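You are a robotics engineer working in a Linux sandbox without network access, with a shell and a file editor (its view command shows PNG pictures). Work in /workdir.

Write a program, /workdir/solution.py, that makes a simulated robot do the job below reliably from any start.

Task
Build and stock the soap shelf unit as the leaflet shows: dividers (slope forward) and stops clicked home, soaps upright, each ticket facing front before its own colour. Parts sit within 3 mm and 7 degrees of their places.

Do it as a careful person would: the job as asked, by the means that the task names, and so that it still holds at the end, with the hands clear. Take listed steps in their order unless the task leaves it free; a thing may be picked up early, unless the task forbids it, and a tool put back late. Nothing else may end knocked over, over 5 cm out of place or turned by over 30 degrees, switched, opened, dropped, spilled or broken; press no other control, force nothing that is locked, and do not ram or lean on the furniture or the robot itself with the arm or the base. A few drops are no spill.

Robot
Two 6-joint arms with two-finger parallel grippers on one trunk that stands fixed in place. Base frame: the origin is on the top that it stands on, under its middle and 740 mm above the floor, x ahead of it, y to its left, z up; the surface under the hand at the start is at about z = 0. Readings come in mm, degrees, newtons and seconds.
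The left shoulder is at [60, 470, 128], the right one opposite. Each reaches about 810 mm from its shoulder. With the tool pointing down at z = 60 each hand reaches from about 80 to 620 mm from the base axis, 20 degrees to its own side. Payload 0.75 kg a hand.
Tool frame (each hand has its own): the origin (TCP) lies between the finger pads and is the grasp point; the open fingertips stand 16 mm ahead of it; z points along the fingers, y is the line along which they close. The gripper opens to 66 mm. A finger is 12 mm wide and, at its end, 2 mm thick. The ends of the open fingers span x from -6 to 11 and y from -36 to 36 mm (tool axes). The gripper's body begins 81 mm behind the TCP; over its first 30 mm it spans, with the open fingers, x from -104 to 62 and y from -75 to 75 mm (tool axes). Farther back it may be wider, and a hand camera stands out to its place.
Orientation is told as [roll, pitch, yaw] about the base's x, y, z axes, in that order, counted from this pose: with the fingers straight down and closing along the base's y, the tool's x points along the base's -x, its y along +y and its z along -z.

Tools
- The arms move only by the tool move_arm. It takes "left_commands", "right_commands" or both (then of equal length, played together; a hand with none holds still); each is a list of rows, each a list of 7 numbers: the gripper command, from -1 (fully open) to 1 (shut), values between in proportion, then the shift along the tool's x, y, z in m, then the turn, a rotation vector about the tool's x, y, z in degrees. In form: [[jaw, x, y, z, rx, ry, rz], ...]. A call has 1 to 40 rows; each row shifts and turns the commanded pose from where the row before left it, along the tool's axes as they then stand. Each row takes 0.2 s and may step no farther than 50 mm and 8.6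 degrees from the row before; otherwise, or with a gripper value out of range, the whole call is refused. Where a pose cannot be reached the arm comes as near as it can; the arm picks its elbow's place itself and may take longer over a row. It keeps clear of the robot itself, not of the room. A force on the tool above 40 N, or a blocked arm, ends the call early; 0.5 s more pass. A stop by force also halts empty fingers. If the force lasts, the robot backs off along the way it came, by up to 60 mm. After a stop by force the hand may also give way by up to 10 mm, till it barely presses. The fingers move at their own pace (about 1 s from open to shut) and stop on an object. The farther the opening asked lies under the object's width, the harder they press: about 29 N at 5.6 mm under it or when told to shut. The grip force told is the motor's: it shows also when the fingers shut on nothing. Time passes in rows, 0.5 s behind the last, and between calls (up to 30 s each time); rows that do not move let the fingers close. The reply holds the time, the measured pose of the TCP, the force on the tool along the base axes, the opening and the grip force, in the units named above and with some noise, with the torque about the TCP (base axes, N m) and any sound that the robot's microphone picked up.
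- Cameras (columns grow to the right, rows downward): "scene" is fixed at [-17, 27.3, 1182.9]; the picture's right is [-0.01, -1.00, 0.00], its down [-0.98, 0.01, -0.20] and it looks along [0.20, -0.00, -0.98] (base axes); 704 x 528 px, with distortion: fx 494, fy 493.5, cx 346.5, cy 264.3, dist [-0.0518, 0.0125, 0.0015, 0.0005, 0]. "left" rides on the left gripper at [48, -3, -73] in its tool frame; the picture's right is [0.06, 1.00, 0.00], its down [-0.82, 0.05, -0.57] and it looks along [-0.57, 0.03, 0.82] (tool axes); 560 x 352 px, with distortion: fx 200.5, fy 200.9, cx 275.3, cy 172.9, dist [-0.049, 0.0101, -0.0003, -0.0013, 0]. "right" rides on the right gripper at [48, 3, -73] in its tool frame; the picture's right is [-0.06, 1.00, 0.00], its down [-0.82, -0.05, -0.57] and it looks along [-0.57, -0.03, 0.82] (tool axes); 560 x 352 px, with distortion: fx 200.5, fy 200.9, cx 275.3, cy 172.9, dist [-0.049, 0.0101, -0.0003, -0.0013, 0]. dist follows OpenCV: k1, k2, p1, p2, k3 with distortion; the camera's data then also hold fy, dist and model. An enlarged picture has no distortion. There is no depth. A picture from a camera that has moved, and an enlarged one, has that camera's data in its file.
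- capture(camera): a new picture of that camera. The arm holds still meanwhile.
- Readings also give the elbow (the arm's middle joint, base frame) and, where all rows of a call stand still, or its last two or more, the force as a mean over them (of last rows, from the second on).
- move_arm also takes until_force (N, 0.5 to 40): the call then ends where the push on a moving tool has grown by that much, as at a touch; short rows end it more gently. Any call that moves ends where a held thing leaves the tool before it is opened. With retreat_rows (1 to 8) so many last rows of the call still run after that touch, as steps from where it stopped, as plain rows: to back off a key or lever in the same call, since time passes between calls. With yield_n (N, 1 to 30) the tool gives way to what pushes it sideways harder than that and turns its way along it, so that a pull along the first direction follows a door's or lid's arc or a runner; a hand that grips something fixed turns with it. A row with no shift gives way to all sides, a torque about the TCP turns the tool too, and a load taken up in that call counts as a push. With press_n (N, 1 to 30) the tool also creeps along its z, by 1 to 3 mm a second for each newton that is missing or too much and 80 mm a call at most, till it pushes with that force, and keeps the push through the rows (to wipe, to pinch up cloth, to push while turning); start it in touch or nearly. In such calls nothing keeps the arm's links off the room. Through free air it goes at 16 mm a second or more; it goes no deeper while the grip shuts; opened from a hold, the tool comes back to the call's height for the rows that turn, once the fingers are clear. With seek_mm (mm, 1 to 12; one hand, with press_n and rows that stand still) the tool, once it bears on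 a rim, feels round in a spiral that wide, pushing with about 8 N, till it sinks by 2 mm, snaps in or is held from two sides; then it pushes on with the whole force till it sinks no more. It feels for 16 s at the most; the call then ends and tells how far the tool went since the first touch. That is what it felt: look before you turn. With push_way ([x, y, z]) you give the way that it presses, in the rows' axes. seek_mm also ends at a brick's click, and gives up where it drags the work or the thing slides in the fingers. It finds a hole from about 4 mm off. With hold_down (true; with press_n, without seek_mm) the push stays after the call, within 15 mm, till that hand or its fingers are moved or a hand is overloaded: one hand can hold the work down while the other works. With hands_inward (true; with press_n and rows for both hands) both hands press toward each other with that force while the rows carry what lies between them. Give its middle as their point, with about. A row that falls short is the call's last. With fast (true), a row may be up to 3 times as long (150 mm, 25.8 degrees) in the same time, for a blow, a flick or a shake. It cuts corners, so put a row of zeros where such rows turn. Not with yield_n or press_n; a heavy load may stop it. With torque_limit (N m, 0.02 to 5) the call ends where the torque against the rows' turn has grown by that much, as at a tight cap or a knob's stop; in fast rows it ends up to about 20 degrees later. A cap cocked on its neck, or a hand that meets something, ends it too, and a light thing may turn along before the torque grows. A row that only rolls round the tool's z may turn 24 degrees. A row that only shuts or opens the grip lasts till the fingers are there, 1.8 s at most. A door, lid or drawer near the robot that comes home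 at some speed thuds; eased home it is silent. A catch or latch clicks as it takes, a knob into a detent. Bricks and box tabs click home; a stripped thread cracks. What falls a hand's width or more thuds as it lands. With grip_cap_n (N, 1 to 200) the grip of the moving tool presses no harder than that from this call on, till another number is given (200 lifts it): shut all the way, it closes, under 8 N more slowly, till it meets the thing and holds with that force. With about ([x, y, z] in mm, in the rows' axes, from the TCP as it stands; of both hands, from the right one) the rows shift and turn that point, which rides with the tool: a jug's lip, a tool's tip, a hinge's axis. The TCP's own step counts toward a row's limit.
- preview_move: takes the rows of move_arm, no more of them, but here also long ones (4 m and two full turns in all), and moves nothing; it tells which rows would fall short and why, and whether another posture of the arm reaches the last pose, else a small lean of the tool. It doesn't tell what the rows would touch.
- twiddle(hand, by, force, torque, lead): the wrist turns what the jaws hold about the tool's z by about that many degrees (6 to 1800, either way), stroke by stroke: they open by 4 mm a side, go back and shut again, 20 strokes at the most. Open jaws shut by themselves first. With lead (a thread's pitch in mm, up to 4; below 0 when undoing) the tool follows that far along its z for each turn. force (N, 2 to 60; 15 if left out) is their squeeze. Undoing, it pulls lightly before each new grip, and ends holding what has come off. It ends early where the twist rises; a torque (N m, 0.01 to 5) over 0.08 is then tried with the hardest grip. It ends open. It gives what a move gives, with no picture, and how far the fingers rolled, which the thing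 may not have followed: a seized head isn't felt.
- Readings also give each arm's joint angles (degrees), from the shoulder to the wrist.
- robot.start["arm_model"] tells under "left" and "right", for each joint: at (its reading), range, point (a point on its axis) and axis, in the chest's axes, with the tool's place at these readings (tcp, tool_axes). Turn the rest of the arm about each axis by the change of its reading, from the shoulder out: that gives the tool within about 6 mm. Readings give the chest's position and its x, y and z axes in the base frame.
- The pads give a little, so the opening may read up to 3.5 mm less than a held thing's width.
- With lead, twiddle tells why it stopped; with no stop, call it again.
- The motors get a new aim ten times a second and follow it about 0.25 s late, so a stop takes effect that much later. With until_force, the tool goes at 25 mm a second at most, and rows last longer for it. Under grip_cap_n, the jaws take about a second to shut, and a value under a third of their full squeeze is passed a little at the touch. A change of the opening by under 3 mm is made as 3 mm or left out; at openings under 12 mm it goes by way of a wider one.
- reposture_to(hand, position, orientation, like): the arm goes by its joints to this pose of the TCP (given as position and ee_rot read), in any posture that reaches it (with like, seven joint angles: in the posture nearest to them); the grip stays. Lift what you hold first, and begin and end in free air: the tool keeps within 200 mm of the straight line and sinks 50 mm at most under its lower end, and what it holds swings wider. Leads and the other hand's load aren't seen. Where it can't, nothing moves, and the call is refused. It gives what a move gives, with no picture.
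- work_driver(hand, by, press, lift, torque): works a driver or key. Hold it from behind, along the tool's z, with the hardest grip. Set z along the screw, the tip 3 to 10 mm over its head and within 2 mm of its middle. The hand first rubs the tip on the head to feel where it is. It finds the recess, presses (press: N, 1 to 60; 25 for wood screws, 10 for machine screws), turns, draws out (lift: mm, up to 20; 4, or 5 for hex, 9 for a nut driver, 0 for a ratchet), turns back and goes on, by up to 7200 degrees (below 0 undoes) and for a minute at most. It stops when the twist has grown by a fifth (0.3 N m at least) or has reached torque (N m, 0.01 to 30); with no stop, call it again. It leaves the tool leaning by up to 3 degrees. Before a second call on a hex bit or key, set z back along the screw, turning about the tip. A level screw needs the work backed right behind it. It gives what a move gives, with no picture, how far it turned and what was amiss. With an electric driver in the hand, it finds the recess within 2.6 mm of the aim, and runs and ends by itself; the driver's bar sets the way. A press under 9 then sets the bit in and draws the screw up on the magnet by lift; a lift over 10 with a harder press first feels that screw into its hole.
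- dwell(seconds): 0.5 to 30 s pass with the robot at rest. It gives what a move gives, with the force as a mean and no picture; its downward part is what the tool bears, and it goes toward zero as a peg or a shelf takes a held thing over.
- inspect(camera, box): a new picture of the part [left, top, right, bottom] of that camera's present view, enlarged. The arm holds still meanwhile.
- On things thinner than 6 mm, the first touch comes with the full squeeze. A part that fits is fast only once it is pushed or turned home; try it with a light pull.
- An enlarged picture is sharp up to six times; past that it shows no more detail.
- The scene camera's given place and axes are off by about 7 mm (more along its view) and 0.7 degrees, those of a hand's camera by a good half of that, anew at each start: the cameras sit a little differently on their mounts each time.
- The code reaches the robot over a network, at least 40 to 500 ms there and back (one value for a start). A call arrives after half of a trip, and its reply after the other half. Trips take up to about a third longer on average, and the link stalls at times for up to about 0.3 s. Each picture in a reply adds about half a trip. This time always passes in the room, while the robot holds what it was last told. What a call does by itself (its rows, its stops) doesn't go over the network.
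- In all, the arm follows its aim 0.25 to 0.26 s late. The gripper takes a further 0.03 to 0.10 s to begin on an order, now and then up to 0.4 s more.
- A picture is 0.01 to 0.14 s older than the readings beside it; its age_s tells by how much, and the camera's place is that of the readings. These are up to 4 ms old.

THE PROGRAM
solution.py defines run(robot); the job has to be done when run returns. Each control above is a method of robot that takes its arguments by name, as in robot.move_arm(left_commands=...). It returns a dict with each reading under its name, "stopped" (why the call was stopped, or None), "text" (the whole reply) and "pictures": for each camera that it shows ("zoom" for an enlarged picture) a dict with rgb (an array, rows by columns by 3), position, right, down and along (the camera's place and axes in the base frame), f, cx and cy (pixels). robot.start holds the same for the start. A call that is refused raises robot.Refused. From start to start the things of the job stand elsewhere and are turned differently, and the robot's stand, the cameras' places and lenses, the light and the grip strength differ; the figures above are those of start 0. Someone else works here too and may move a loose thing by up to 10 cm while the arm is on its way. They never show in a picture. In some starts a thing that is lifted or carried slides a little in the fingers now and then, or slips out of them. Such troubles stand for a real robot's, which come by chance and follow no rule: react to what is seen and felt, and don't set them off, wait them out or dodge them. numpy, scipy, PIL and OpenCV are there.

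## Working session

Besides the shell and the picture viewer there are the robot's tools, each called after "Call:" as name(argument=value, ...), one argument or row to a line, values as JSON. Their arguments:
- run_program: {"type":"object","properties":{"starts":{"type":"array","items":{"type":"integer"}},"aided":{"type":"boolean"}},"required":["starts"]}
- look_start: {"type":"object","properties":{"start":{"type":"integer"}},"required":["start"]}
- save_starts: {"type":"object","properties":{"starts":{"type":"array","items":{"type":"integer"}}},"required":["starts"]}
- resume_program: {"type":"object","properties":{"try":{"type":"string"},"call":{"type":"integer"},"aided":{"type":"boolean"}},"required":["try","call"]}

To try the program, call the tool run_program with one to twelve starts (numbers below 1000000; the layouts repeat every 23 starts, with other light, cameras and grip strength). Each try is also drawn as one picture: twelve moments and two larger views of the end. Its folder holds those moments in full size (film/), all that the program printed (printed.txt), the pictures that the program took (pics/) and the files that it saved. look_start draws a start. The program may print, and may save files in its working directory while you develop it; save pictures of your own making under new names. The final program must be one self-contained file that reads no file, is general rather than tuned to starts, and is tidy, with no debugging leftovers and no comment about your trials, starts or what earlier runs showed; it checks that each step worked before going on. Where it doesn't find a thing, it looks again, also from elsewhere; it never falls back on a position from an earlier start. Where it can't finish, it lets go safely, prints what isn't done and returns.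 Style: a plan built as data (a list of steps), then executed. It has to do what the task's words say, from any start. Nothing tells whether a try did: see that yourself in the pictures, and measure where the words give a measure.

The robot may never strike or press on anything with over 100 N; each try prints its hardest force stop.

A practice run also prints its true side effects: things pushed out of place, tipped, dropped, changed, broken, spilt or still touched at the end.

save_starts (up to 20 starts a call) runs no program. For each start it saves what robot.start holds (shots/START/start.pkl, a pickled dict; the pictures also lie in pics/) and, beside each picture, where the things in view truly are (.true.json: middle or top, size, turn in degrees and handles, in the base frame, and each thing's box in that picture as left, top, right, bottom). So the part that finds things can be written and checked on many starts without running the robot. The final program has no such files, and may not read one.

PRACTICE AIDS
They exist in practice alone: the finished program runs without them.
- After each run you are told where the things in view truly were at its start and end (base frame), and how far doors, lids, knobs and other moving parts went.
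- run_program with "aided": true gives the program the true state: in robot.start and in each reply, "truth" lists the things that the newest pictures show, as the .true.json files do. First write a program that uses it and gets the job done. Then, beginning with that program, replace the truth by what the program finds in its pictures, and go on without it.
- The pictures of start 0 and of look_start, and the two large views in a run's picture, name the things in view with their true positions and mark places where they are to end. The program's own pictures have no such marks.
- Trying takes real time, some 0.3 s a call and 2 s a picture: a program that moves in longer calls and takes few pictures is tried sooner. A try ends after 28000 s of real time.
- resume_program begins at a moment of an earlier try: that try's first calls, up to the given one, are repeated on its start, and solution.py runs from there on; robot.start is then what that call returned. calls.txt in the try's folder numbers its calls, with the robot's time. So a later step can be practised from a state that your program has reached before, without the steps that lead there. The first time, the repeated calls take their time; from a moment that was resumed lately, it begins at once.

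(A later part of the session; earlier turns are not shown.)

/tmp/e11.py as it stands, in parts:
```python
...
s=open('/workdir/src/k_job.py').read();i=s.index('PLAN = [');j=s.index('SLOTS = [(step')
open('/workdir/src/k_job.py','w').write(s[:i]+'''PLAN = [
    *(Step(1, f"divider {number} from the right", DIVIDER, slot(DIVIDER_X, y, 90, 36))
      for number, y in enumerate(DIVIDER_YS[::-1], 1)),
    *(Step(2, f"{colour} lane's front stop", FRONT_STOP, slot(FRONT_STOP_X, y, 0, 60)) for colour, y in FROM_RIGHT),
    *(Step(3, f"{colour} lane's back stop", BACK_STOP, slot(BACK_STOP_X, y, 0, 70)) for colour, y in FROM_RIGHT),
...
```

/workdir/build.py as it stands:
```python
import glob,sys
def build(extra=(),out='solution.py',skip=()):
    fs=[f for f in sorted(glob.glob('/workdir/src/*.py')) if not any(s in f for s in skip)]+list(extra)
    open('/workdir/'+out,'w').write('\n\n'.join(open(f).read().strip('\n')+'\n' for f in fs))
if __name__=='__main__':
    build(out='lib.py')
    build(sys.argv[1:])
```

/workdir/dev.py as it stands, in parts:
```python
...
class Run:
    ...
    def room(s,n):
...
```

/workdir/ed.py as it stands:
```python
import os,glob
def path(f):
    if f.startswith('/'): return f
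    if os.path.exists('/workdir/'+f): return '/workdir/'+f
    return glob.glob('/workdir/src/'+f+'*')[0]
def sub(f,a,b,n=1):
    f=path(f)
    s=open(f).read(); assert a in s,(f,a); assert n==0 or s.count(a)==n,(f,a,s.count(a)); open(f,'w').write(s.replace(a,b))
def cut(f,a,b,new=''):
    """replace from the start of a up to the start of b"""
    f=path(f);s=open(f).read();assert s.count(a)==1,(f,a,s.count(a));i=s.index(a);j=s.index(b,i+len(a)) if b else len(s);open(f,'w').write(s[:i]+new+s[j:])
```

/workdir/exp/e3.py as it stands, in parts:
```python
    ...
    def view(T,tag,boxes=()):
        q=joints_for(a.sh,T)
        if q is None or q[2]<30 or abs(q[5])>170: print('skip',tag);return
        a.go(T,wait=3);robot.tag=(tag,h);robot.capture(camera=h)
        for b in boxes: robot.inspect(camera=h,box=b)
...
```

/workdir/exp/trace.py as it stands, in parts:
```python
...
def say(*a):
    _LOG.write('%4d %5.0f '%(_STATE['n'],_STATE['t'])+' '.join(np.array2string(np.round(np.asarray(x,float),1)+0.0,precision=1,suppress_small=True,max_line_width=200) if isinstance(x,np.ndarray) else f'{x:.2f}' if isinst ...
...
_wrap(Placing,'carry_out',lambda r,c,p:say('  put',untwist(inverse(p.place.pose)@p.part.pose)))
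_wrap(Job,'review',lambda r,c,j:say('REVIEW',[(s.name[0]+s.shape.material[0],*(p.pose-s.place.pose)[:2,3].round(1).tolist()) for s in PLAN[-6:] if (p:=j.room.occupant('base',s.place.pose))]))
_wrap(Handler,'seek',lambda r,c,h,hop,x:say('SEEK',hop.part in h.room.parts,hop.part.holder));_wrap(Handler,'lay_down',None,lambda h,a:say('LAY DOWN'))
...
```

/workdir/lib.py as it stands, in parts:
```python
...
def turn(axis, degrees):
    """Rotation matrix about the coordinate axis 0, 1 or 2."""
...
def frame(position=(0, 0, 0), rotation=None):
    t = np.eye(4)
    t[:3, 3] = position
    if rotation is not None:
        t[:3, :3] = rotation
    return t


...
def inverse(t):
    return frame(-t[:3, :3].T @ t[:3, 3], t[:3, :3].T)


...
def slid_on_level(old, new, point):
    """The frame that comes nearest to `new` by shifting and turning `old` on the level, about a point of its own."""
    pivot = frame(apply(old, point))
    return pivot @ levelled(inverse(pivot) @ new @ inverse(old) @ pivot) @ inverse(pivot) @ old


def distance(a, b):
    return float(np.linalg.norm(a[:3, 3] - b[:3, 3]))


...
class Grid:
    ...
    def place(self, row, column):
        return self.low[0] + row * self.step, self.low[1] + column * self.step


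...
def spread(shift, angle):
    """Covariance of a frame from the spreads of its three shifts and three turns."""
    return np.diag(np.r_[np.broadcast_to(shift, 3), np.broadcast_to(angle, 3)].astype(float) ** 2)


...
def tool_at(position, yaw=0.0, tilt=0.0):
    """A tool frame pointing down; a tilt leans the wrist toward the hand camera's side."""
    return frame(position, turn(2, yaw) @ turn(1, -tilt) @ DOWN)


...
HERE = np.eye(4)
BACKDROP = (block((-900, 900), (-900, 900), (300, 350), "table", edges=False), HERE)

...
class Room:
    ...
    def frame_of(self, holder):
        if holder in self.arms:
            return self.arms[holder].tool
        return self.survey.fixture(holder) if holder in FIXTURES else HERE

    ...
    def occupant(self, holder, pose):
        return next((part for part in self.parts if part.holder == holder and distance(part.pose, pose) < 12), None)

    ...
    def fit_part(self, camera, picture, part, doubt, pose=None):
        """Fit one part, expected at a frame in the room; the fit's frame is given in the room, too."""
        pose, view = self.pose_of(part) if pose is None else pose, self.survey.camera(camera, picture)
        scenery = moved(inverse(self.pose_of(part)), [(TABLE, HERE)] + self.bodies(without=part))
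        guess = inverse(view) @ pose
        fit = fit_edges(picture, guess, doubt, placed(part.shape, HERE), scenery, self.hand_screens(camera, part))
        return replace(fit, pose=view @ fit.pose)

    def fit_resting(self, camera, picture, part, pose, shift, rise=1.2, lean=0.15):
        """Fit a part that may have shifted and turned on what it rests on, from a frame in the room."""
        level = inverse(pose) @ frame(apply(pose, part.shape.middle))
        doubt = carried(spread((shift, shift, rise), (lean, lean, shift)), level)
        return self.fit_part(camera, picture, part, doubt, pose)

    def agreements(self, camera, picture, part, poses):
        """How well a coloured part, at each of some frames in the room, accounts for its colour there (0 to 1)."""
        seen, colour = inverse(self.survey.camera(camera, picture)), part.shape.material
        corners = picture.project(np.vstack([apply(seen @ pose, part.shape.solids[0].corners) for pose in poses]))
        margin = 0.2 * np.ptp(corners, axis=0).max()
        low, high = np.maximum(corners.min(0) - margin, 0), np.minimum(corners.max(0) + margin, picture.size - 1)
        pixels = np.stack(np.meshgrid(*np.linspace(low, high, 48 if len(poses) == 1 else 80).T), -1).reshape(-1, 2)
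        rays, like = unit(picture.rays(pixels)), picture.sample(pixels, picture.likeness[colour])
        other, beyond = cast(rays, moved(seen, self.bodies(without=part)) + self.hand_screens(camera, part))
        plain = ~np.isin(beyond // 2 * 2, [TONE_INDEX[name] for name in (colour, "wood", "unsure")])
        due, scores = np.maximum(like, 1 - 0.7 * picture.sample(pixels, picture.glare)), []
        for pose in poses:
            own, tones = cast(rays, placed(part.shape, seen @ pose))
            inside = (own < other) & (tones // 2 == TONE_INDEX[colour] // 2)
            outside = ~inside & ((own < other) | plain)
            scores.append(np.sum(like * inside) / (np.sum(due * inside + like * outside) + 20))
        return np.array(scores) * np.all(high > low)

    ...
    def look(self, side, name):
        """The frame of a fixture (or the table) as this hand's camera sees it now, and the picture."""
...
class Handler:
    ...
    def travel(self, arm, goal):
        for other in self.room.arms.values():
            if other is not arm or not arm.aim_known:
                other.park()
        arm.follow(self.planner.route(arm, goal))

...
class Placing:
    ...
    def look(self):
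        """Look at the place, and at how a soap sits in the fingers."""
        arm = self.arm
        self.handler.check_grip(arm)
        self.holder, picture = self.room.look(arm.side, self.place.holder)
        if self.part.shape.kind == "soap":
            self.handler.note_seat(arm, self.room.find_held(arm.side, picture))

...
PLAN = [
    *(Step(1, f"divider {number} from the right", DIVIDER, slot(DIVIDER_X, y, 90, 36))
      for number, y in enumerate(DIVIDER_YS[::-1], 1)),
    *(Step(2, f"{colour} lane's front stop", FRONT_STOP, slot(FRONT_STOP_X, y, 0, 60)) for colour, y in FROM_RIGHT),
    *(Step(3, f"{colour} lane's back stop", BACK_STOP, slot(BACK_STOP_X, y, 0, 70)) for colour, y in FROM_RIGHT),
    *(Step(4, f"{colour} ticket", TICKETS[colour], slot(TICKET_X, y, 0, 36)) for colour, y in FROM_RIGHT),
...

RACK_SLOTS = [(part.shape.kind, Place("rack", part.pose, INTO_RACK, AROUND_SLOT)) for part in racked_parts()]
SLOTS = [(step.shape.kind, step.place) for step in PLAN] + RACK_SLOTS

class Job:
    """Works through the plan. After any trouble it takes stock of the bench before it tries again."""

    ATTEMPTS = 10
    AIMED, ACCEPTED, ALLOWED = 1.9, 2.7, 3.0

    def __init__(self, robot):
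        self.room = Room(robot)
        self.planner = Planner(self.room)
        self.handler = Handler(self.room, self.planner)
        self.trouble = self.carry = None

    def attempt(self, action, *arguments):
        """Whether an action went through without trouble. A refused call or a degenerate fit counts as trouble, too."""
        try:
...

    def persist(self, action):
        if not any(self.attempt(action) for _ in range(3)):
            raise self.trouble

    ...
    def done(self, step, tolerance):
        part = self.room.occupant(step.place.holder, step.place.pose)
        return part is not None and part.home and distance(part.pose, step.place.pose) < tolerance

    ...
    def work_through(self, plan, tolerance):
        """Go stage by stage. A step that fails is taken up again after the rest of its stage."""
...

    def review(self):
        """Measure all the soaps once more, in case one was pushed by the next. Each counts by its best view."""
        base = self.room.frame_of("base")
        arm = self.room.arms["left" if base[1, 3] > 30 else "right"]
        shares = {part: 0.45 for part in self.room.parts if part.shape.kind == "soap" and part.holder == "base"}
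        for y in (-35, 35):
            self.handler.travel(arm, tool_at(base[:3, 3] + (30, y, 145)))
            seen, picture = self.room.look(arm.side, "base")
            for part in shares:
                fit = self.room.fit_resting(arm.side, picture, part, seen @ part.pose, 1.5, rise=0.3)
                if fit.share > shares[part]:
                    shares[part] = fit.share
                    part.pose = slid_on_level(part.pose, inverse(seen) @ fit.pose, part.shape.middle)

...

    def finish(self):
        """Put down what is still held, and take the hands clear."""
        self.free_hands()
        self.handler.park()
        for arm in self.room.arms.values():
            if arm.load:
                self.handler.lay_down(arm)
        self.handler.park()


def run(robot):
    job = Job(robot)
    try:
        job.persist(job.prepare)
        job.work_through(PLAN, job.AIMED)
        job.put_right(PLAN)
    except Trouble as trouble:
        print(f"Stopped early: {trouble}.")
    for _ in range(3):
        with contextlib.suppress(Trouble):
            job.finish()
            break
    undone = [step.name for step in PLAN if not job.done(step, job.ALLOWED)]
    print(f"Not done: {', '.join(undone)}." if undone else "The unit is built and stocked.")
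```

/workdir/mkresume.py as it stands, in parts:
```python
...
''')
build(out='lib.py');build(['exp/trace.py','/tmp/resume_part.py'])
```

View /tmp/v10.png

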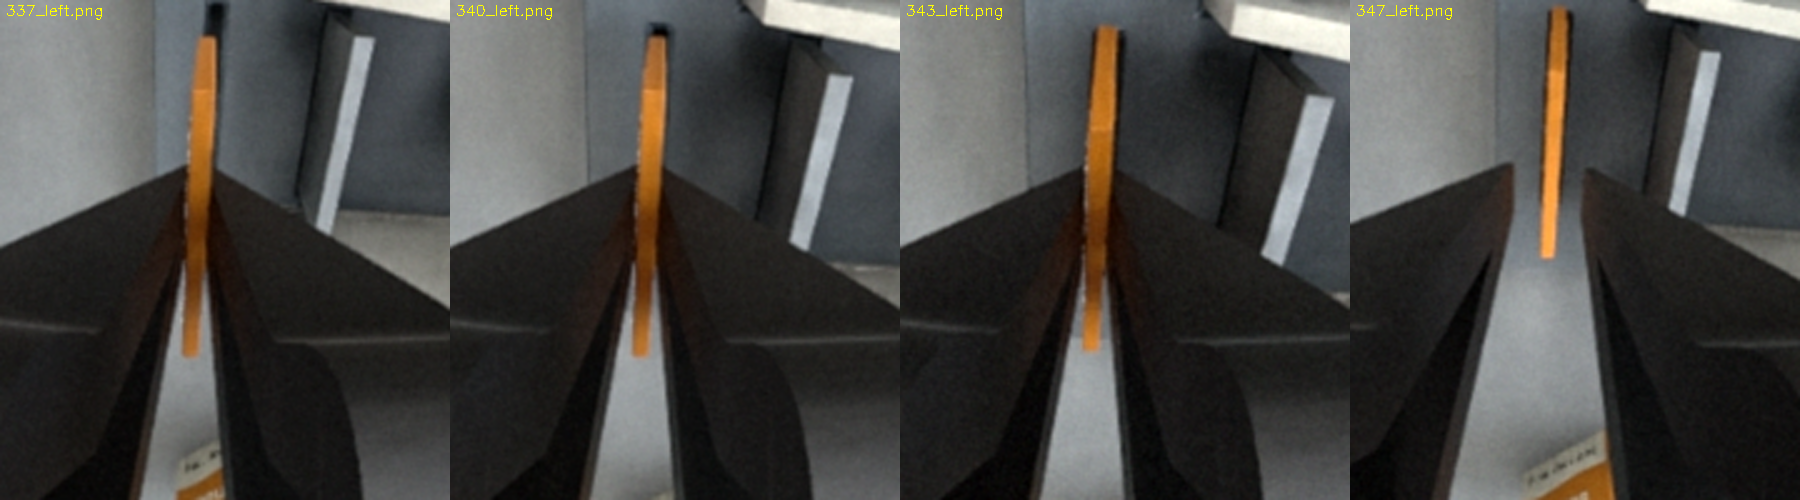

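```bash
cd /workdir && cat > /tmp/e12.py <<'EOF'
import sys;sys.path.insert(0,'/workdir')
from ed import sub,cut
sub('h_room','''    def agreements(self, camera''','''    def fit_slotted(self, camera, picture, part, seat):
        """Fit a plate at its seat, a frame in the room. Only a plain fit counts for its having caught on the rim."""
        doubt = spread((0.5, 1.0, 1.5), (3.0, 1.5, 0.7))
        fits = [self.fit_part(camera, picture, part, doubt, seat @ lie) for lie in (HERE, *CAUGHT_ON_RIM)]
        fit = max(fits, key=lambda fit: fit.share + 0.1 * (distance(fit.pose, seat) < 2.2))
        return replace(fit, pose=seat) if distance(fit.pose, seat) < 2.2 else fit

    def agreements(self, camera''')
sub('h_room','''BACKDROP = (''','''CAUGHT_ON_RIM = [frame((0, end, 4.2), turn(0, 10 * end)) for end in (-1, 1)]
BACKDROP = (''')
cut('k_job','    def review(self):','    def finish(self):','''    def measure(self, side, picture, base, step):
        """How well a picture shows a step's part, and the part's frame in the base, whose frame is given as seen."""
        part = self.room.occupant("base", step.place.pose)
        if step.shape.kind == "ticket":
            fit = self.room.fit_slotted(side, picture, part, base @ step.place.pose)
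            return fit.share, inverse(base) @ fit.pose
        fit = self.room.fit_resting(side, picture, part, base @ part.pose, 1.5, rise=0.3)
        return fit.share, slid_on_level(part.pose, inverse(base) @ fit.pose, part.shape.middle)

    def review(self, plan):
        """Measure the parts that do not click: tickets from the front, soaps from above. Each counts by its best view."""
        base = self.room.frame_of("base")
        arm = self.room.arms["left" if base[1, 3] > 30 else "right"]
        for kind, x, z in self.REVIEWS:
            shares = {step: 0.45 for step in plan if step.shape.kind == kind}
            for y in (-35, 35) if shares else ():
                self.handler.travel(arm, tool_at(base[:3, 3] + (x, y, z)))
                seen, picture = self.room.look(arm.side, "base")
                for step in shares:
                    if part := self.room.occupant("base", step.place.pose):
                        share, pose = self.measure(arm.side, picture, seen, step, part)
                        if share > shares[step]:
                            shares[step], part.pose = share, pose

    def put_right(self, plan):
        """Review the unit and set right what is off, asking a little less each time, until a review finds nothing."""
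        for tolerance in np.linspace(self.AIMED + 0.3, self.ACCEPTED, 3):
            self.persist(self.review, plan)
            if all(self.done(step, tolerance) for step in plan):
                return
            self.work_through(plan, tolerance)
        self.persist(self.review, plan)

''')
sub('k_job','''    def measure(self, side, picture, base, step):
        """How well a picture shows a step's part, and the part's frame in the base, whose frame is given as seen."""
        part = self.room.occupant("base", step.place.pose)
''','''    def measure(self, side, picture, base, step, part):
        """How well a picture shows a step's part, and the part's frame in the base, whose frame is given as seen."""
''')
sub('k_job','''"""Measure the parts that do not click: tickets from the front, soaps from above. Each counts by its best view."""''','''"""Measure the parts that do not click, each in its best view: tickets from the front, soaps from above."""''')
sub('k_job','''    def persist(self, action):
        if not any(self.attempt(action) for _ in range(3)):''','''    def persist(self, action, *arguments):
        if not any(self.attempt(action, *arguments) for _ in range(3)):''')
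sub('k_job','''1.9, 2.7, 3.0
''','''1.9, 2.7, 3.0
    REVIEWS = (("ticket", -140, 130), ("soap", 30, 145))
''')
sub('k_job','''        job.work_through(PLAN, job.AIMED)
        job.put_right(PLAN)
''','''        for steps in (BUILDING, PLAN):
            job.work_through(steps, job.AIMED)
            job.put_right(steps)
''')
sub('k_job','''
RACK_SLOTS = [''','''
# The soaps leave the fingers no room at the tickets, so what is built is reviewed before it is stocked.
BUILDING = [step for step in PLAN if step.shape.kind != "soap"]

RACK_SLOTS = [''')
sub('exp/trace.py',"lambda r,c,j:say('REVIEW',[(s.name[0]+s.shape.material[0],*(p.pose-s.place.pose)[:2,3].round(1).tolist()) for s in PLAN[-6:]","lambda r,c,j,plan:say('REVIEW',[(s.name[0]+s.shape.material[0],*(p.pose-s.place.pose)[:3,3].round(1).tolist()) for s in PLAN[-9:]")
EOF
python3 /tmp/e12.py && python3 build.py && awk 'length>120{print FILENAME": "FNR": "length}' src/*.py
python3 - <<'EOF'
import glob
d='/workdir/runs/033_start97/'
calls=[l.split() for l in open(d+'calls.txt') if l.split()[-1] in('capture','inspect')]
fs=sorted(f for f in glob.glob(d+'pics/*.png') if '/000_' not in f)
print(len(calls),len(fs));print([(c[0],f.split('/')[-1]) for c,f in zip(calls,fs) if 345<int(f.split('/')[-1][:3])<402 and 'scene' in f or '/397' in f])
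EOF
```

```text
193 193
[('312', '348_scene.png'), ('335', '372_scene.png'), ('359', '397_left.png'), ('361', '399_scene.png')]
```

Call:
save_starts(
  starts=[97],
)

```text
shots/97: start.pkl, pics/000_scene.true.json, pics/000_right.true.json, pics/000_left.true.json
```

```bash
cd /workdir && ls && cat build.py && cat mkresume.py && cat exp/trace.py && wc -l src/*
```

```text
build.py
cal.pkl
coarse.pkl
dev.py
ed.py
exp
geofit.py
lib.py
log.txt
m1.png
m2.png
mkresume.py
mont.py
pics
runs
shots
solution.py
src
start0
import glob,sys
def build(extra=(),out='solution.py',skip=()):
    fs=[f for f in sorted(glob.glob('/workdir/src/*.py')) if not any(s in f for s in skip)]+list(extra)
    open('/workdir/'+out,'w').write('\n\n'.join(open(f).read().strip('\n')+'\n' for f in fs))
if __name__=='__main__':
    build(out='lib.py')
    build(sys.argv[1:])
"""python3 mkresume.py 016_start8 303 exp/body.py : dev build that restores the logged state and calls body(job)"""
import sys,pickle,base64,zlib,numpy as np
sys.path.insert(0,'/workdir')
from build import build
import glob
d,n,body=sys.argv[1],int(sys.argv[2]),sys.argv[3]
L=pickle.load(open(glob.glob('/workdir/runs/%s'%d)[0]+'/log.pkl','rb'))
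st=dict(L[0][2]);st.pop('truth',None)
st['pictures']={k:dict(p,rgb=np.zeros((4,4,3),np.uint8)) for k,p in st['pictures'].items()}
blob=base64.b64encode(zlib.compress(pickle.dumps((st,L[n][3])))).decode()
open('/tmp/resume_part.py','w').write('''
import base64 as _b64, zlib as _zl
_ST,_S=_pk.loads(_zl.decompress(_b64.b64decode(%r)))
def _restored(robot):
    robot.start=_ST;_STATE['log'][0]=('start',{},dict(_ST,pictures={n:{a:b for a,b in p.items() if a!='rgb'} for n,p in _ST['pictures'].items()}),None)
    job=Job(robot);R=job.room;S=_S
    R.survey.values=S['values'].copy();R.survey.doubt=S['doubt'].astype(float);R.survey.fixtures=S['fixtures'];R.survey.fold()
    sh=lambda k:TICKETS[k[1:]] if k[0]=='T' else SOAPS[k[1:]] if k[0]=='S' else globals()[k]
    R.parts=[Part(sh(k),h,p.copy(),home) for k,h,p,home in S['parts']]
    for h,a in R.arms.items():
        for k,v in S['arms'][h].items(): setattr(a,k,v)
        a.grip=a.grip and Grip(**a.grip);a.load=next((p for p in R.parts if p.holder==h),None);a.aim_known=True
    R.surroundings=keep_outs(R.frame_of('base'),R.frame_of('rack'))
    return job
'''%blob+open(body).read()+'''
def _run(robot): body(_restored(robot))
''')
build(out='lib.py');build(['exp/trace.py','/tmp/resume_part.py'])
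import pickle as _pk, time as _tm, traceback as _tb
_LOG=open('log.txt','w');_STATE={'n':0,'t':0.0,'job':None,'log':[],'truth':None}
def say(*a):
    _LOG.write('%4d %5.0f '%(_STATE['n'],_STATE['t'])+' '.join(np.array2string(np.round(np.asarray(x,float),1)+0.0,precision=1,suppress_small=True,max_line_width=200) if isinstance(x,np.ndarray) else f'{x:.2f}' if isinstance(x,float) else str(x) for x in a)+'\n');_LOG.flush()
def _shape(s): return next((n for n,v in dict(DIVIDER=DIVIDER,FRONT_STOP=FRONT_STOP,BACK_STOP=BACK_STOP,**{'T'+k:v for k,v in TICKETS.items()},**{'S'+k:v for k,v in SOAPS.items()}).items() if v is s))
def _snap():
    j=_STATE['job']
    if j is None: return None
    R=j.room
    return dict(values=R.survey.values.copy(),doubt=R.survey.doubt.astype(np.float32),fixtures=set(R.survey.fixtures),parts=[(_shape(p.shape),p.holder,p.pose.copy(),p.home) for p in R.parts],arms={s:dict(q=a.q.copy(),aim=a.aim.copy(),width=a.width,opening=a.opening,leads=a.leads.copy(),parked=a.parked,grip=a.grip and dict(a.grip.__dict__)) for s,a in R.arms.items()})
class Recorder:
    def __init__(s,r): s._r=r;s.start=r.start;s.Refused=r.Refused;s._add('start',{},r.start)
    def _add(s,name,k,r):
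        c=dict(r)
        if isinstance(c.get('pictures'),dict): c['pictures']={n:{a:b for a,b in p.items() if a!='rgb'} for n,p in c['pictures'].items()}
        _STATE['t']=c.get('time',_STATE['t']);_STATE['truth']=c.get('truth') or _STATE['truth']
        if name=='move_arm':
            if r['stopped'] or r.get('heard') or 'out of reach' in r['text']: say('  !!',r['stopped'],r.get('heard'),[l for l in r['text'].split('\n') if 'reach' in l or 'short' in l])
            c.pop('text');k={a:(np.array(b,np.float32) if 'commands' in a else b) for a,b in k.items()}
        _STATE['log'].append((name,k,c,_snap() if name!='move_arm' else None))
    def __getattr__(s,name):
        f=getattr(s._r,name)
        def g(**k):
            r=f(**k);_STATE['n']+=1;s._add(name,k,r);return r
        return g
def _wrap(cls,name,after=None,before=None):
    if not hasattr(cls,name): return
    f=getattr(cls,name)
    def g(*a,**k):
        c=before(*a,**k) if before else None
        try: r=f(*a,**k)
        except Trouble as e:
            if not getattr(e,'said',0): say('TROUBLE',name,e);e.said=1
            raise
        if after: after(r,c,*a,**k)
        return r
    setattr(cls,name,g)
def _gname(g,shape):
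    return '%d/%.0f/%.0f'%(g.width,g.depth,math.degrees(math.asin(-g.tool[2,0])))+' yaw %.0f'%yaw_of(g.tool@frame((0,0,0),DOWN))
def _true(part,R,pose=None):
    T=_STATE['truth']
    if not T: return ''
    c=apply(R.pose_of(part) if pose is None else R.frame_of(part.holder)@pose,(0,0,part.shape.height/2));m=min((t for t in T if part.shape.kind in t['name']),key=lambda t:np.linalg.norm(t['centre']-c),default=None)
    return '' if m is None or np.linalg.norm(m['centre']-c)>40 else 'true-believed %s yaw %s tilt %s'%(np.round(m['centre']-c,1),m['yaw'],m['tilt'])
_wrap(Job,'__init__',lambda r,c,j,*a:_STATE.update(job=j))
_wrap(Job,'carry_out',lambda r,c,j,s,t:c and say('STEP END',s.name),lambda j,s,t:not j.done(s,t) and (say('STEP',s.name) or 1))
_wrap(Planner,'next_hop',lambda h,c,p,*a,**k:say('HOP',h.side,h.part.holder,h.part.pose[:2,3],'->',h.place.holder,h.place.pose[:2,3],_gname(h.grip,h.part.shape),float(h.cost)))
_wrap(Room,'fit_fixture',lambda f,c,R,cam,p,n,*a:say('  fit',cam,n,untwist(inverse(R.survey.predict(cam,p,n)[0])@f.pose),f.seen,float(f.share)))
_wrap(Room,'fit_part',lambda f,c,R,cam,p,part,d,pose=None,**k:say('  part' if part.holder not in SIDES else '   side',part.shape.kind,untwist(inverse(R.pose_of(part) if pose is None else pose)@f.pose),f.seen,float(f.share),float(f.proof),_true(part,R)))
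_wrap(Room,'fit_fingers',lambda f,c,R,s,w:say('  fingers',s,R.survey.mount(s)[:3,3]))
_wrap(Room,'find_soaps',lambda f,c,R,*a,**k:say('soaps',[(_shape(p.shape)[1],*p.pose[:2,3].round().astype(int).tolist(),round(yaw_of(p.pose)) if p.upright else 'lies %s'%p.pose[2:,:3].round().tolist()) for p in R.parts if p.holder=='table']))
_wrap(Arm,'settle',lambda r,c,a,t,*x,**k:say('  settle',_STATE['n']-c[1],c[0],'->',a.miss(t)),lambda a,t,*x,**k:(a.miss(t),_STATE['n']))
_wrap(Arm,'go',lambda r,c,a,*t,**k:say('  go',a.miss(t[-1])))
_wrap(Handler,'travel',lambda r,c,h,a,t:say('  travel',a.miss(t)))
_wrap(Arm,'push',lambda r,c,a,n:say('  push',n,untwist(inverse(c)@a.tool),np.array(a.reply[a.side+'_ft_force'])),lambda a,n:a.tool)
_wrap(Arm,'set_jaw',lambda r,c,a,o,**k:say('  jaw',o,a.width,a.reply[a.side+'_gripper_force'],untwist(inverse(c)@a.tool)),lambda a,o,**k:a.tool)
_wrap(Handler,'take',lambda r,c,h,hop:say('  held',untwist(hop.grip.tool@hop.part.pose)))
_wrap(Room,'find_held',lambda h,c,R,side,p:say('  hold %.1f'%R.arms[side].width,untwist(inverse(R.arms[side].load.pose)@h),'%.1fs'%(_tm.process_time()-c),_true(R.arms[side].load,R,h)),lambda *a:_tm.process_time())
_wrap(Room,'find_across',lambda h,c,R,side,part,n:(say('  ACROSS',part.shape.kind,untwist(inverse(part.pose)@h),_true(part,R,h)),_STATE['log'][-1][3].update(across=1,parked={s:a.parked for s,a in R.arms.items()})))
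_wrap(Planner,'side_view',lambda q,c,*a:q is None and say('NO SIDE VIEW'))
_wrap(Room,'lose',None,lambda R,p:say('LOSE',_shape(p.shape),p.holder,R.pose_of(p)[:3,3]))
_wrap(Placing,'regrip',lambda r,c,p:say('  regripped',untwist(inverse(c)@p.part.pose)),lambda p:say('  REGRIP') or p.part.pose)
_wrap(Placing,'look',lambda r,c,p:p.part.shape.kind!='soap' and p.height()<14 and say('  height',float(c),'->',float(p.height())),lambda p:p.height())
_wrap(Placing,'seat_plate',lambda r,c,p:say('  seat',r,p.offset,float(p.height())))
_wrap(Placing,'lower_soap',lambda r,c,p:say('  seat',r,p.offset,float(p.height())))
_wrap(Placing,'carry_out',lambda r,c,p:say('  put',untwist(inverse(p.place.pose)@p.part.pose)))
_wrap(Job,'review',lambda r,c,j,plan:say('REVIEW',[(s.name[0]+s.shape.material[0],*(p.pose-s.place.pose)[:3,3].round(1).tolist()) for s in PLAN[-9:] if (p:=j.room.occupant('base',s.place.pose))]))
_wrap(Handler,'seek',lambda r,c,h,hop,x:say('SEEK',hop.part in h.room.parts,hop.part.holder));_wrap(Handler,'lay_down',None,lambda h,a:say('LAY DOWN'))
_wrap(Room,'shows',lambda r,c,R,cam,p,part,f:r or say('NOT SHOWN',float(f.share),float(R.agreement(cam,p,part,f.pose)) if part.shape.kind=='soap' else ''))
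_wrap(Job,'prepare');_wrap(Job,'advance');_wrap(Job,'recover',None,lambda j:say('RECOVER'))
_wrap(Planner,'onward_hop',lambda h,c,p,*a,**k:h and say('ONWARD',h.side,'->',h.place.holder,h.place.pose[:2,3]))
_run=run
def run(robot):
    t0=_tm.time()
    try: _run(Recorder(robot))
    except Exception: say(_tb.format_exc());print(_tb.format_exc()[-400:])
    finally:
        say('END real %.0f cpu %.0f'%(_tm.time()-t0,_tm.process_time()));_STATE['log'].append(('end',{},{},_snap()));_pk.dump(_STATE['log'],open('log.pkl','wb'))
   130 src/a_geometry.py
   113 src/b_picture.py
   222 src/c_models.py
   160 src/d_fitting.py
   143 src/e_survey.py
   112 src/f_finding.py
   237 src/g_arm.py
   350 src/h_room.py
   239 src/i_planning.py
   250 src/j_handling.py
   242 src/k_job.py
  2198 total
```

```bash
cd /workdir && cat src/k_job.py
```

```text
# ---------------------------------------------------------------- the job

@dataclass(frozen=True, eq=False)
class Step:
    """One part of the leaflet: its stage, its name, its shape and its place in the base."""
    stage: int
    name: str
    shape: Shape
    place: Place


AROUND_SLOT = ((0, 0), (0, 0), (0, 2), (0, -2), (1.5, 0), (-1.5, 0))
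AROUND_LANE = ((0, 0), (-1.5, 0), (-1.5, 2), (-1.5, -2), (-3.5, 0), (1.5, 0))
INTO_FRONT_ROW = ((6, 68), (5, 59), (5, 40), (4, 15), (-0.5, 1.2))
INTO_BACK_ROW = ((14, 70), (-1.7, 60), (-1.7, 42), (0, 28), (0, 1.2))
INTO_RACK = ((0, 68), (0, 17), (0, 2))
WITHIN_LANE = ((0, 7), (0, 7), (0, 1.2))
FRONT_SOAP_X, BACK_SOAP_X = -12.0, 16.7


def slot(x, y, yaw, start):
    return Place("base", flat(x, y, yaw, SLOT_FLOOR), ((0, start), (0, 18), (0, 2.5)), AROUND_SLOT)


def shelf(x, y, way):
    return Place("base", flat(x, y, 0, DECK), way, AROUND_LANE, EITHER_FACE)


# The slots fill from the right, so that a free one is left in which a part can change hands.
# The middle soaps come last, so that only they have to be gripped between neighbours.
FROM_RIGHT = list(zip(COLOURS, LANES))[::-1]
MIDDLE_LAST = sorted(FROM_RIGHT, key=lambda lane: lane[1] == 0)
PLAN = [
    *(Step(1, f"divider {number} from the right", DIVIDER, slot(DIVIDER_X, y, 90, 36))
      for number, y in enumerate(DIVIDER_YS[::-1], 1)),
    *(Step(2, f"{colour} lane's front stop", FRONT_STOP, slot(FRONT_STOP_X, y, 0, 60)) for colour, y in FROM_RIGHT),
    *(Step(3, f"{colour} lane's back stop", BACK_STOP, slot(BACK_STOP_X, y, 0, 70)) for colour, y in FROM_RIGHT),
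    *(Step(4, f"{colour} ticket", TICKETS[colour], slot(TICKET_X, y, 0, 36)) for colour, y in FROM_RIGHT),
    *(Step(5, f"front {colour} soap", SOAPS[colour], shelf(FRONT_SOAP_X, y, INTO_FRONT_ROW))
      for colour, y in MIDDLE_LAST),
    *(Step(6, f"back {colour} soap", SOAPS[colour], shelf(BACK_SOAP_X, y, INTO_BACK_ROW))
      for colour, y in MIDDLE_LAST),
]

# The soaps leave the fingers no room at the tickets, so what is built is reviewed before it is stocked.
BUILDING = [step for step in PLAN if step.shape.kind != "soap"]

RACK_SLOTS = [(part.shape.kind, Place("rack", part.pose, INTO_RACK, AROUND_SLOT)) for part in racked_parts()]
SLOTS = [(step.shape.kind, step.place) for step in PLAN] + RACK_SLOTS


class Job:
    """Works through the plan. After any trouble it takes stock of the bench before it tries again."""

    ATTEMPTS = 10
    AIMED, ACCEPTED, ALLOWED = 1.9, 2.7, 3.0
    REVIEWS = (("ticket", -140, 130), ("soap", 30, 145))

    def __init__(self, robot):
        self.room = Room(robot)
        self.planner = Planner(self.room)
        self.handler = Handler(self.room, self.planner)
        self.trouble = self.carry = None

    def attempt(self, action, *arguments):
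        """Whether an action went through without trouble. A refused call or a degenerate fit counts as trouble, too."""
        try:
            if self.trouble:
                self.recover()
            self.trouble = None
            action(*arguments)
        except (Trouble, self.room.robot.Refused, ValueError, cv2.error) as error:
            self.trouble = Trouble(error)
        return not self.trouble

    def persist(self, action, *arguments):
        if not any(self.attempt(action, *arguments) for _ in range(3)):
            raise self.trouble

    def find_fixtures(self):
        for name in FIXTURES:
            if not any(self.room.find_fixture(camera, name) for camera in self.handler.cameras()):
                raise Trouble(f"the {name} was not found")

    def prepare(self):
        self.find_fixtures()
        for side in ("right", "left"):
            self.handler.calibrate(self.room.arms[side])
        self.handler.park()
        self.room.find_soaps("scene")

    def free_hands(self):
        """Make sure of what the hands hold, and open those that hold nothing."""
        for arm in self.room.arms.values():
            if arm.load:
                arm.set_jaw(0)
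                with contextlib.suppress(Trouble):
                    self.handler.check_grip(arm)
            if arm.load is None and arm.opening == 0:
                arm.set_jaw(arm.width + 12)

    def recover(self):
        """Draw back, look at the whole bench anew, and look for the part if one was lost."""
        self.free_hands()
        self.find_fixtures()
        self.handler.park()
        self.room.find_soaps("scene")
        if self.carry and self.is_missing(self.carry[0].part):
            self.handler.seek(*self.carry)
        self.carry = None

    def is_missing(self, part):
        """Whether a part was lost and has not turned up again."""
        known, needed = (sum(each.shape is part.shape for each in things) for things in (self.room.parts, PLAN))
        return part not in self.room.parts and known < needed

    def done(self, step, tolerance):
        part = self.room.occupant(step.place.holder, step.place.pose)
        return part is not None and part.home and distance(part.pose, step.place.pose) < tolerance

    def parts_for(self, step):
        """The parts that could go to a step's place. One that is in the base already comes first."""
        if step.shape.kind != "soap":
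            self.room.find_soaps("scene")
        else:
            for camera in self.handler.cameras():
                self.room.find_soaps(camera)
                if self.room.spares(step.shape) or self.room.occupant(step.place.holder, step.place.pose):
                    break
        spares, standing = self.room.spares(step.shape), self.room.occupant(step.place.holder, step.place.pose)
        if not (spares or standing):
            raise Trouble(f"no {step.shape.kind} was found")
        return [standing] if standing else [part for part in spares if part.holder == "base"] or spares

    def place_for(self, step):
        """A step's place. A soap that stands there already, a little off, need not leave its lane to be set right."""
        part = self.room.occupant(step.place.holder, step.place.pose)
        if part is None or part.shape.kind != "soap":
            return step.place
        same_face = flat(0, 0, 180 * round(yaw_of(part.pose) / 180))
        return replace(step.place, way=WITHIN_LANE, offsets=((0, 0),), rests=(same_face,))

    def choose_hop(self, step):
        """The next carry for a step: of the part that a hand still holds, or else of the handiest one."""
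        slots = [place for kind, place in SLOTS if kind == step.shape.kind and place is not step.place
                 and not self.room.occupant(place.holder, place.pose)]
        for arm in self.room.arms.values():
            if arm.load and arm.load.shape is step.shape and (hop := self.planner.onward_hop(arm, step.place, slots)):
                return hop
            if arm.load:
                self.handler.lay_down(arm)
        return self.planner.next_hop(self.parts_for(step), self.place_for(step), slots)

    def advance(self, step):
        """Make one carry toward a step."""
        hop = self.choose_hop(step)
        self.carry = hop, [(hop.place.holder, hop.goal), (hop.part.holder, hop.part.pose)]
        try:
            if hop.part.holder != hop.side:
                self.handler.take(hop)
            Placing(self.handler, hop, hop.place.pose is step.place.pose).carry_out()
        except Trouble:
            self.planner.mishaps.update([(hop.part, hop.side), (hop.side, hop.grip), (hop.part, spot_of(hop.place))])
            raise
        self.carry = None

    def carry_out(self, step, tolerance):
        """Work at a step until its part is home, asking a little less with each carry."""
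        for number in range(self.ATTEMPTS):
            if self.done(step, min(tolerance + 0.2 * max(number - 1, 0), self.ACCEPTED)):
                return
            self.attempt(self.advance, step)
        if not self.done(step, self.ALLOWED):
            raise Trouble(f"{step.name}: {self.trouble or 'it does not stay in its place'}")

    def work_through(self, plan, tolerance):
        """Go stage by stage. A step that fails is taken up again after the rest of its stage."""
        for _, stage in itertools.groupby(plan, key=lambda step: step.stage):
            steps = list(stage)
            for step in steps:
                with contextlib.suppress(Trouble):
                    self.carry_out(step, tolerance)
            for step in steps:
                self.carry_out(step, self.ACCEPTED)

    def measure(self, side, picture, base, step, part):
        """How well a picture shows a step's part, and the part's frame in the base, whose frame is given as seen."""
        if step.shape.kind == "ticket":
            fit = self.room.fit_slotted(side, picture, part, base @ step.place.pose)
            return fit.share, inverse(base) @ fit.pose
        fit = self.room.fit_resting(side, picture, part, base @ part.pose, 1.5, rise=0.3)
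        return fit.share, slid_on_level(part.pose, inverse(base) @ fit.pose, part.shape.middle)

    def review(self, plan):
        """Measure the parts that do not click, each in its best view: tickets from the front, soaps from above."""
        base = self.room.frame_of("base")
        arm = self.room.arms["left" if base[1, 3] > 30 else "right"]
        for kind, x, z in self.REVIEWS:
            shares = {step: 0.45 for step in plan if step.shape.kind == kind}
            for y in (-35, 35) if shares else ():
                self.handler.travel(arm, tool_at(base[:3, 3] + (x, y, z)))
                seen, picture = self.room.look(arm.side, "base")
                for step in shares:
                    if part := self.room.occupant("base", step.place.pose):
                        share, pose = self.measure(arm.side, picture, seen, step, part)
                        if share > shares[step]:
                            shares[step], part.pose = share, pose

    def put_right(self, plan):
        """Review the unit and set right what is off, asking a little less each time, until a review finds nothing."""
        for tolerance in np.linspace(self.AIMED + 0.3, self.ACCEPTED, 3):
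            self.persist(self.review, plan)
            if all(self.done(step, tolerance) for step in plan):
                return
            self.work_through(plan, tolerance)
        self.persist(self.review, plan)

    def finish(self):
        """Put down what is still held, and take the hands clear."""
        self.free_hands()
        self.handler.park()
        for arm in self.room.arms.values():
            if arm.load:
                self.handler.lay_down(arm)
        self.handler.park()


def run(robot):
    job = Job(robot)
    try:
        job.persist(job.prepare)
        for steps in (BUILDING, PLAN):
            job.work_through(steps, job.AIMED)
            job.put_right(steps)
    except Trouble as trouble:
        print(f"Stopped early: {trouble}.")
    for _ in range(3):
        with contextlib.suppress(Trouble):
            job.finish()
            break
    undone = [step.name for step in PLAN if not job.done(step, job.ALLOWED)]
    print(f"Not done: {', '.join(undone)}." if undone else "The unit is built and stocked.")
```

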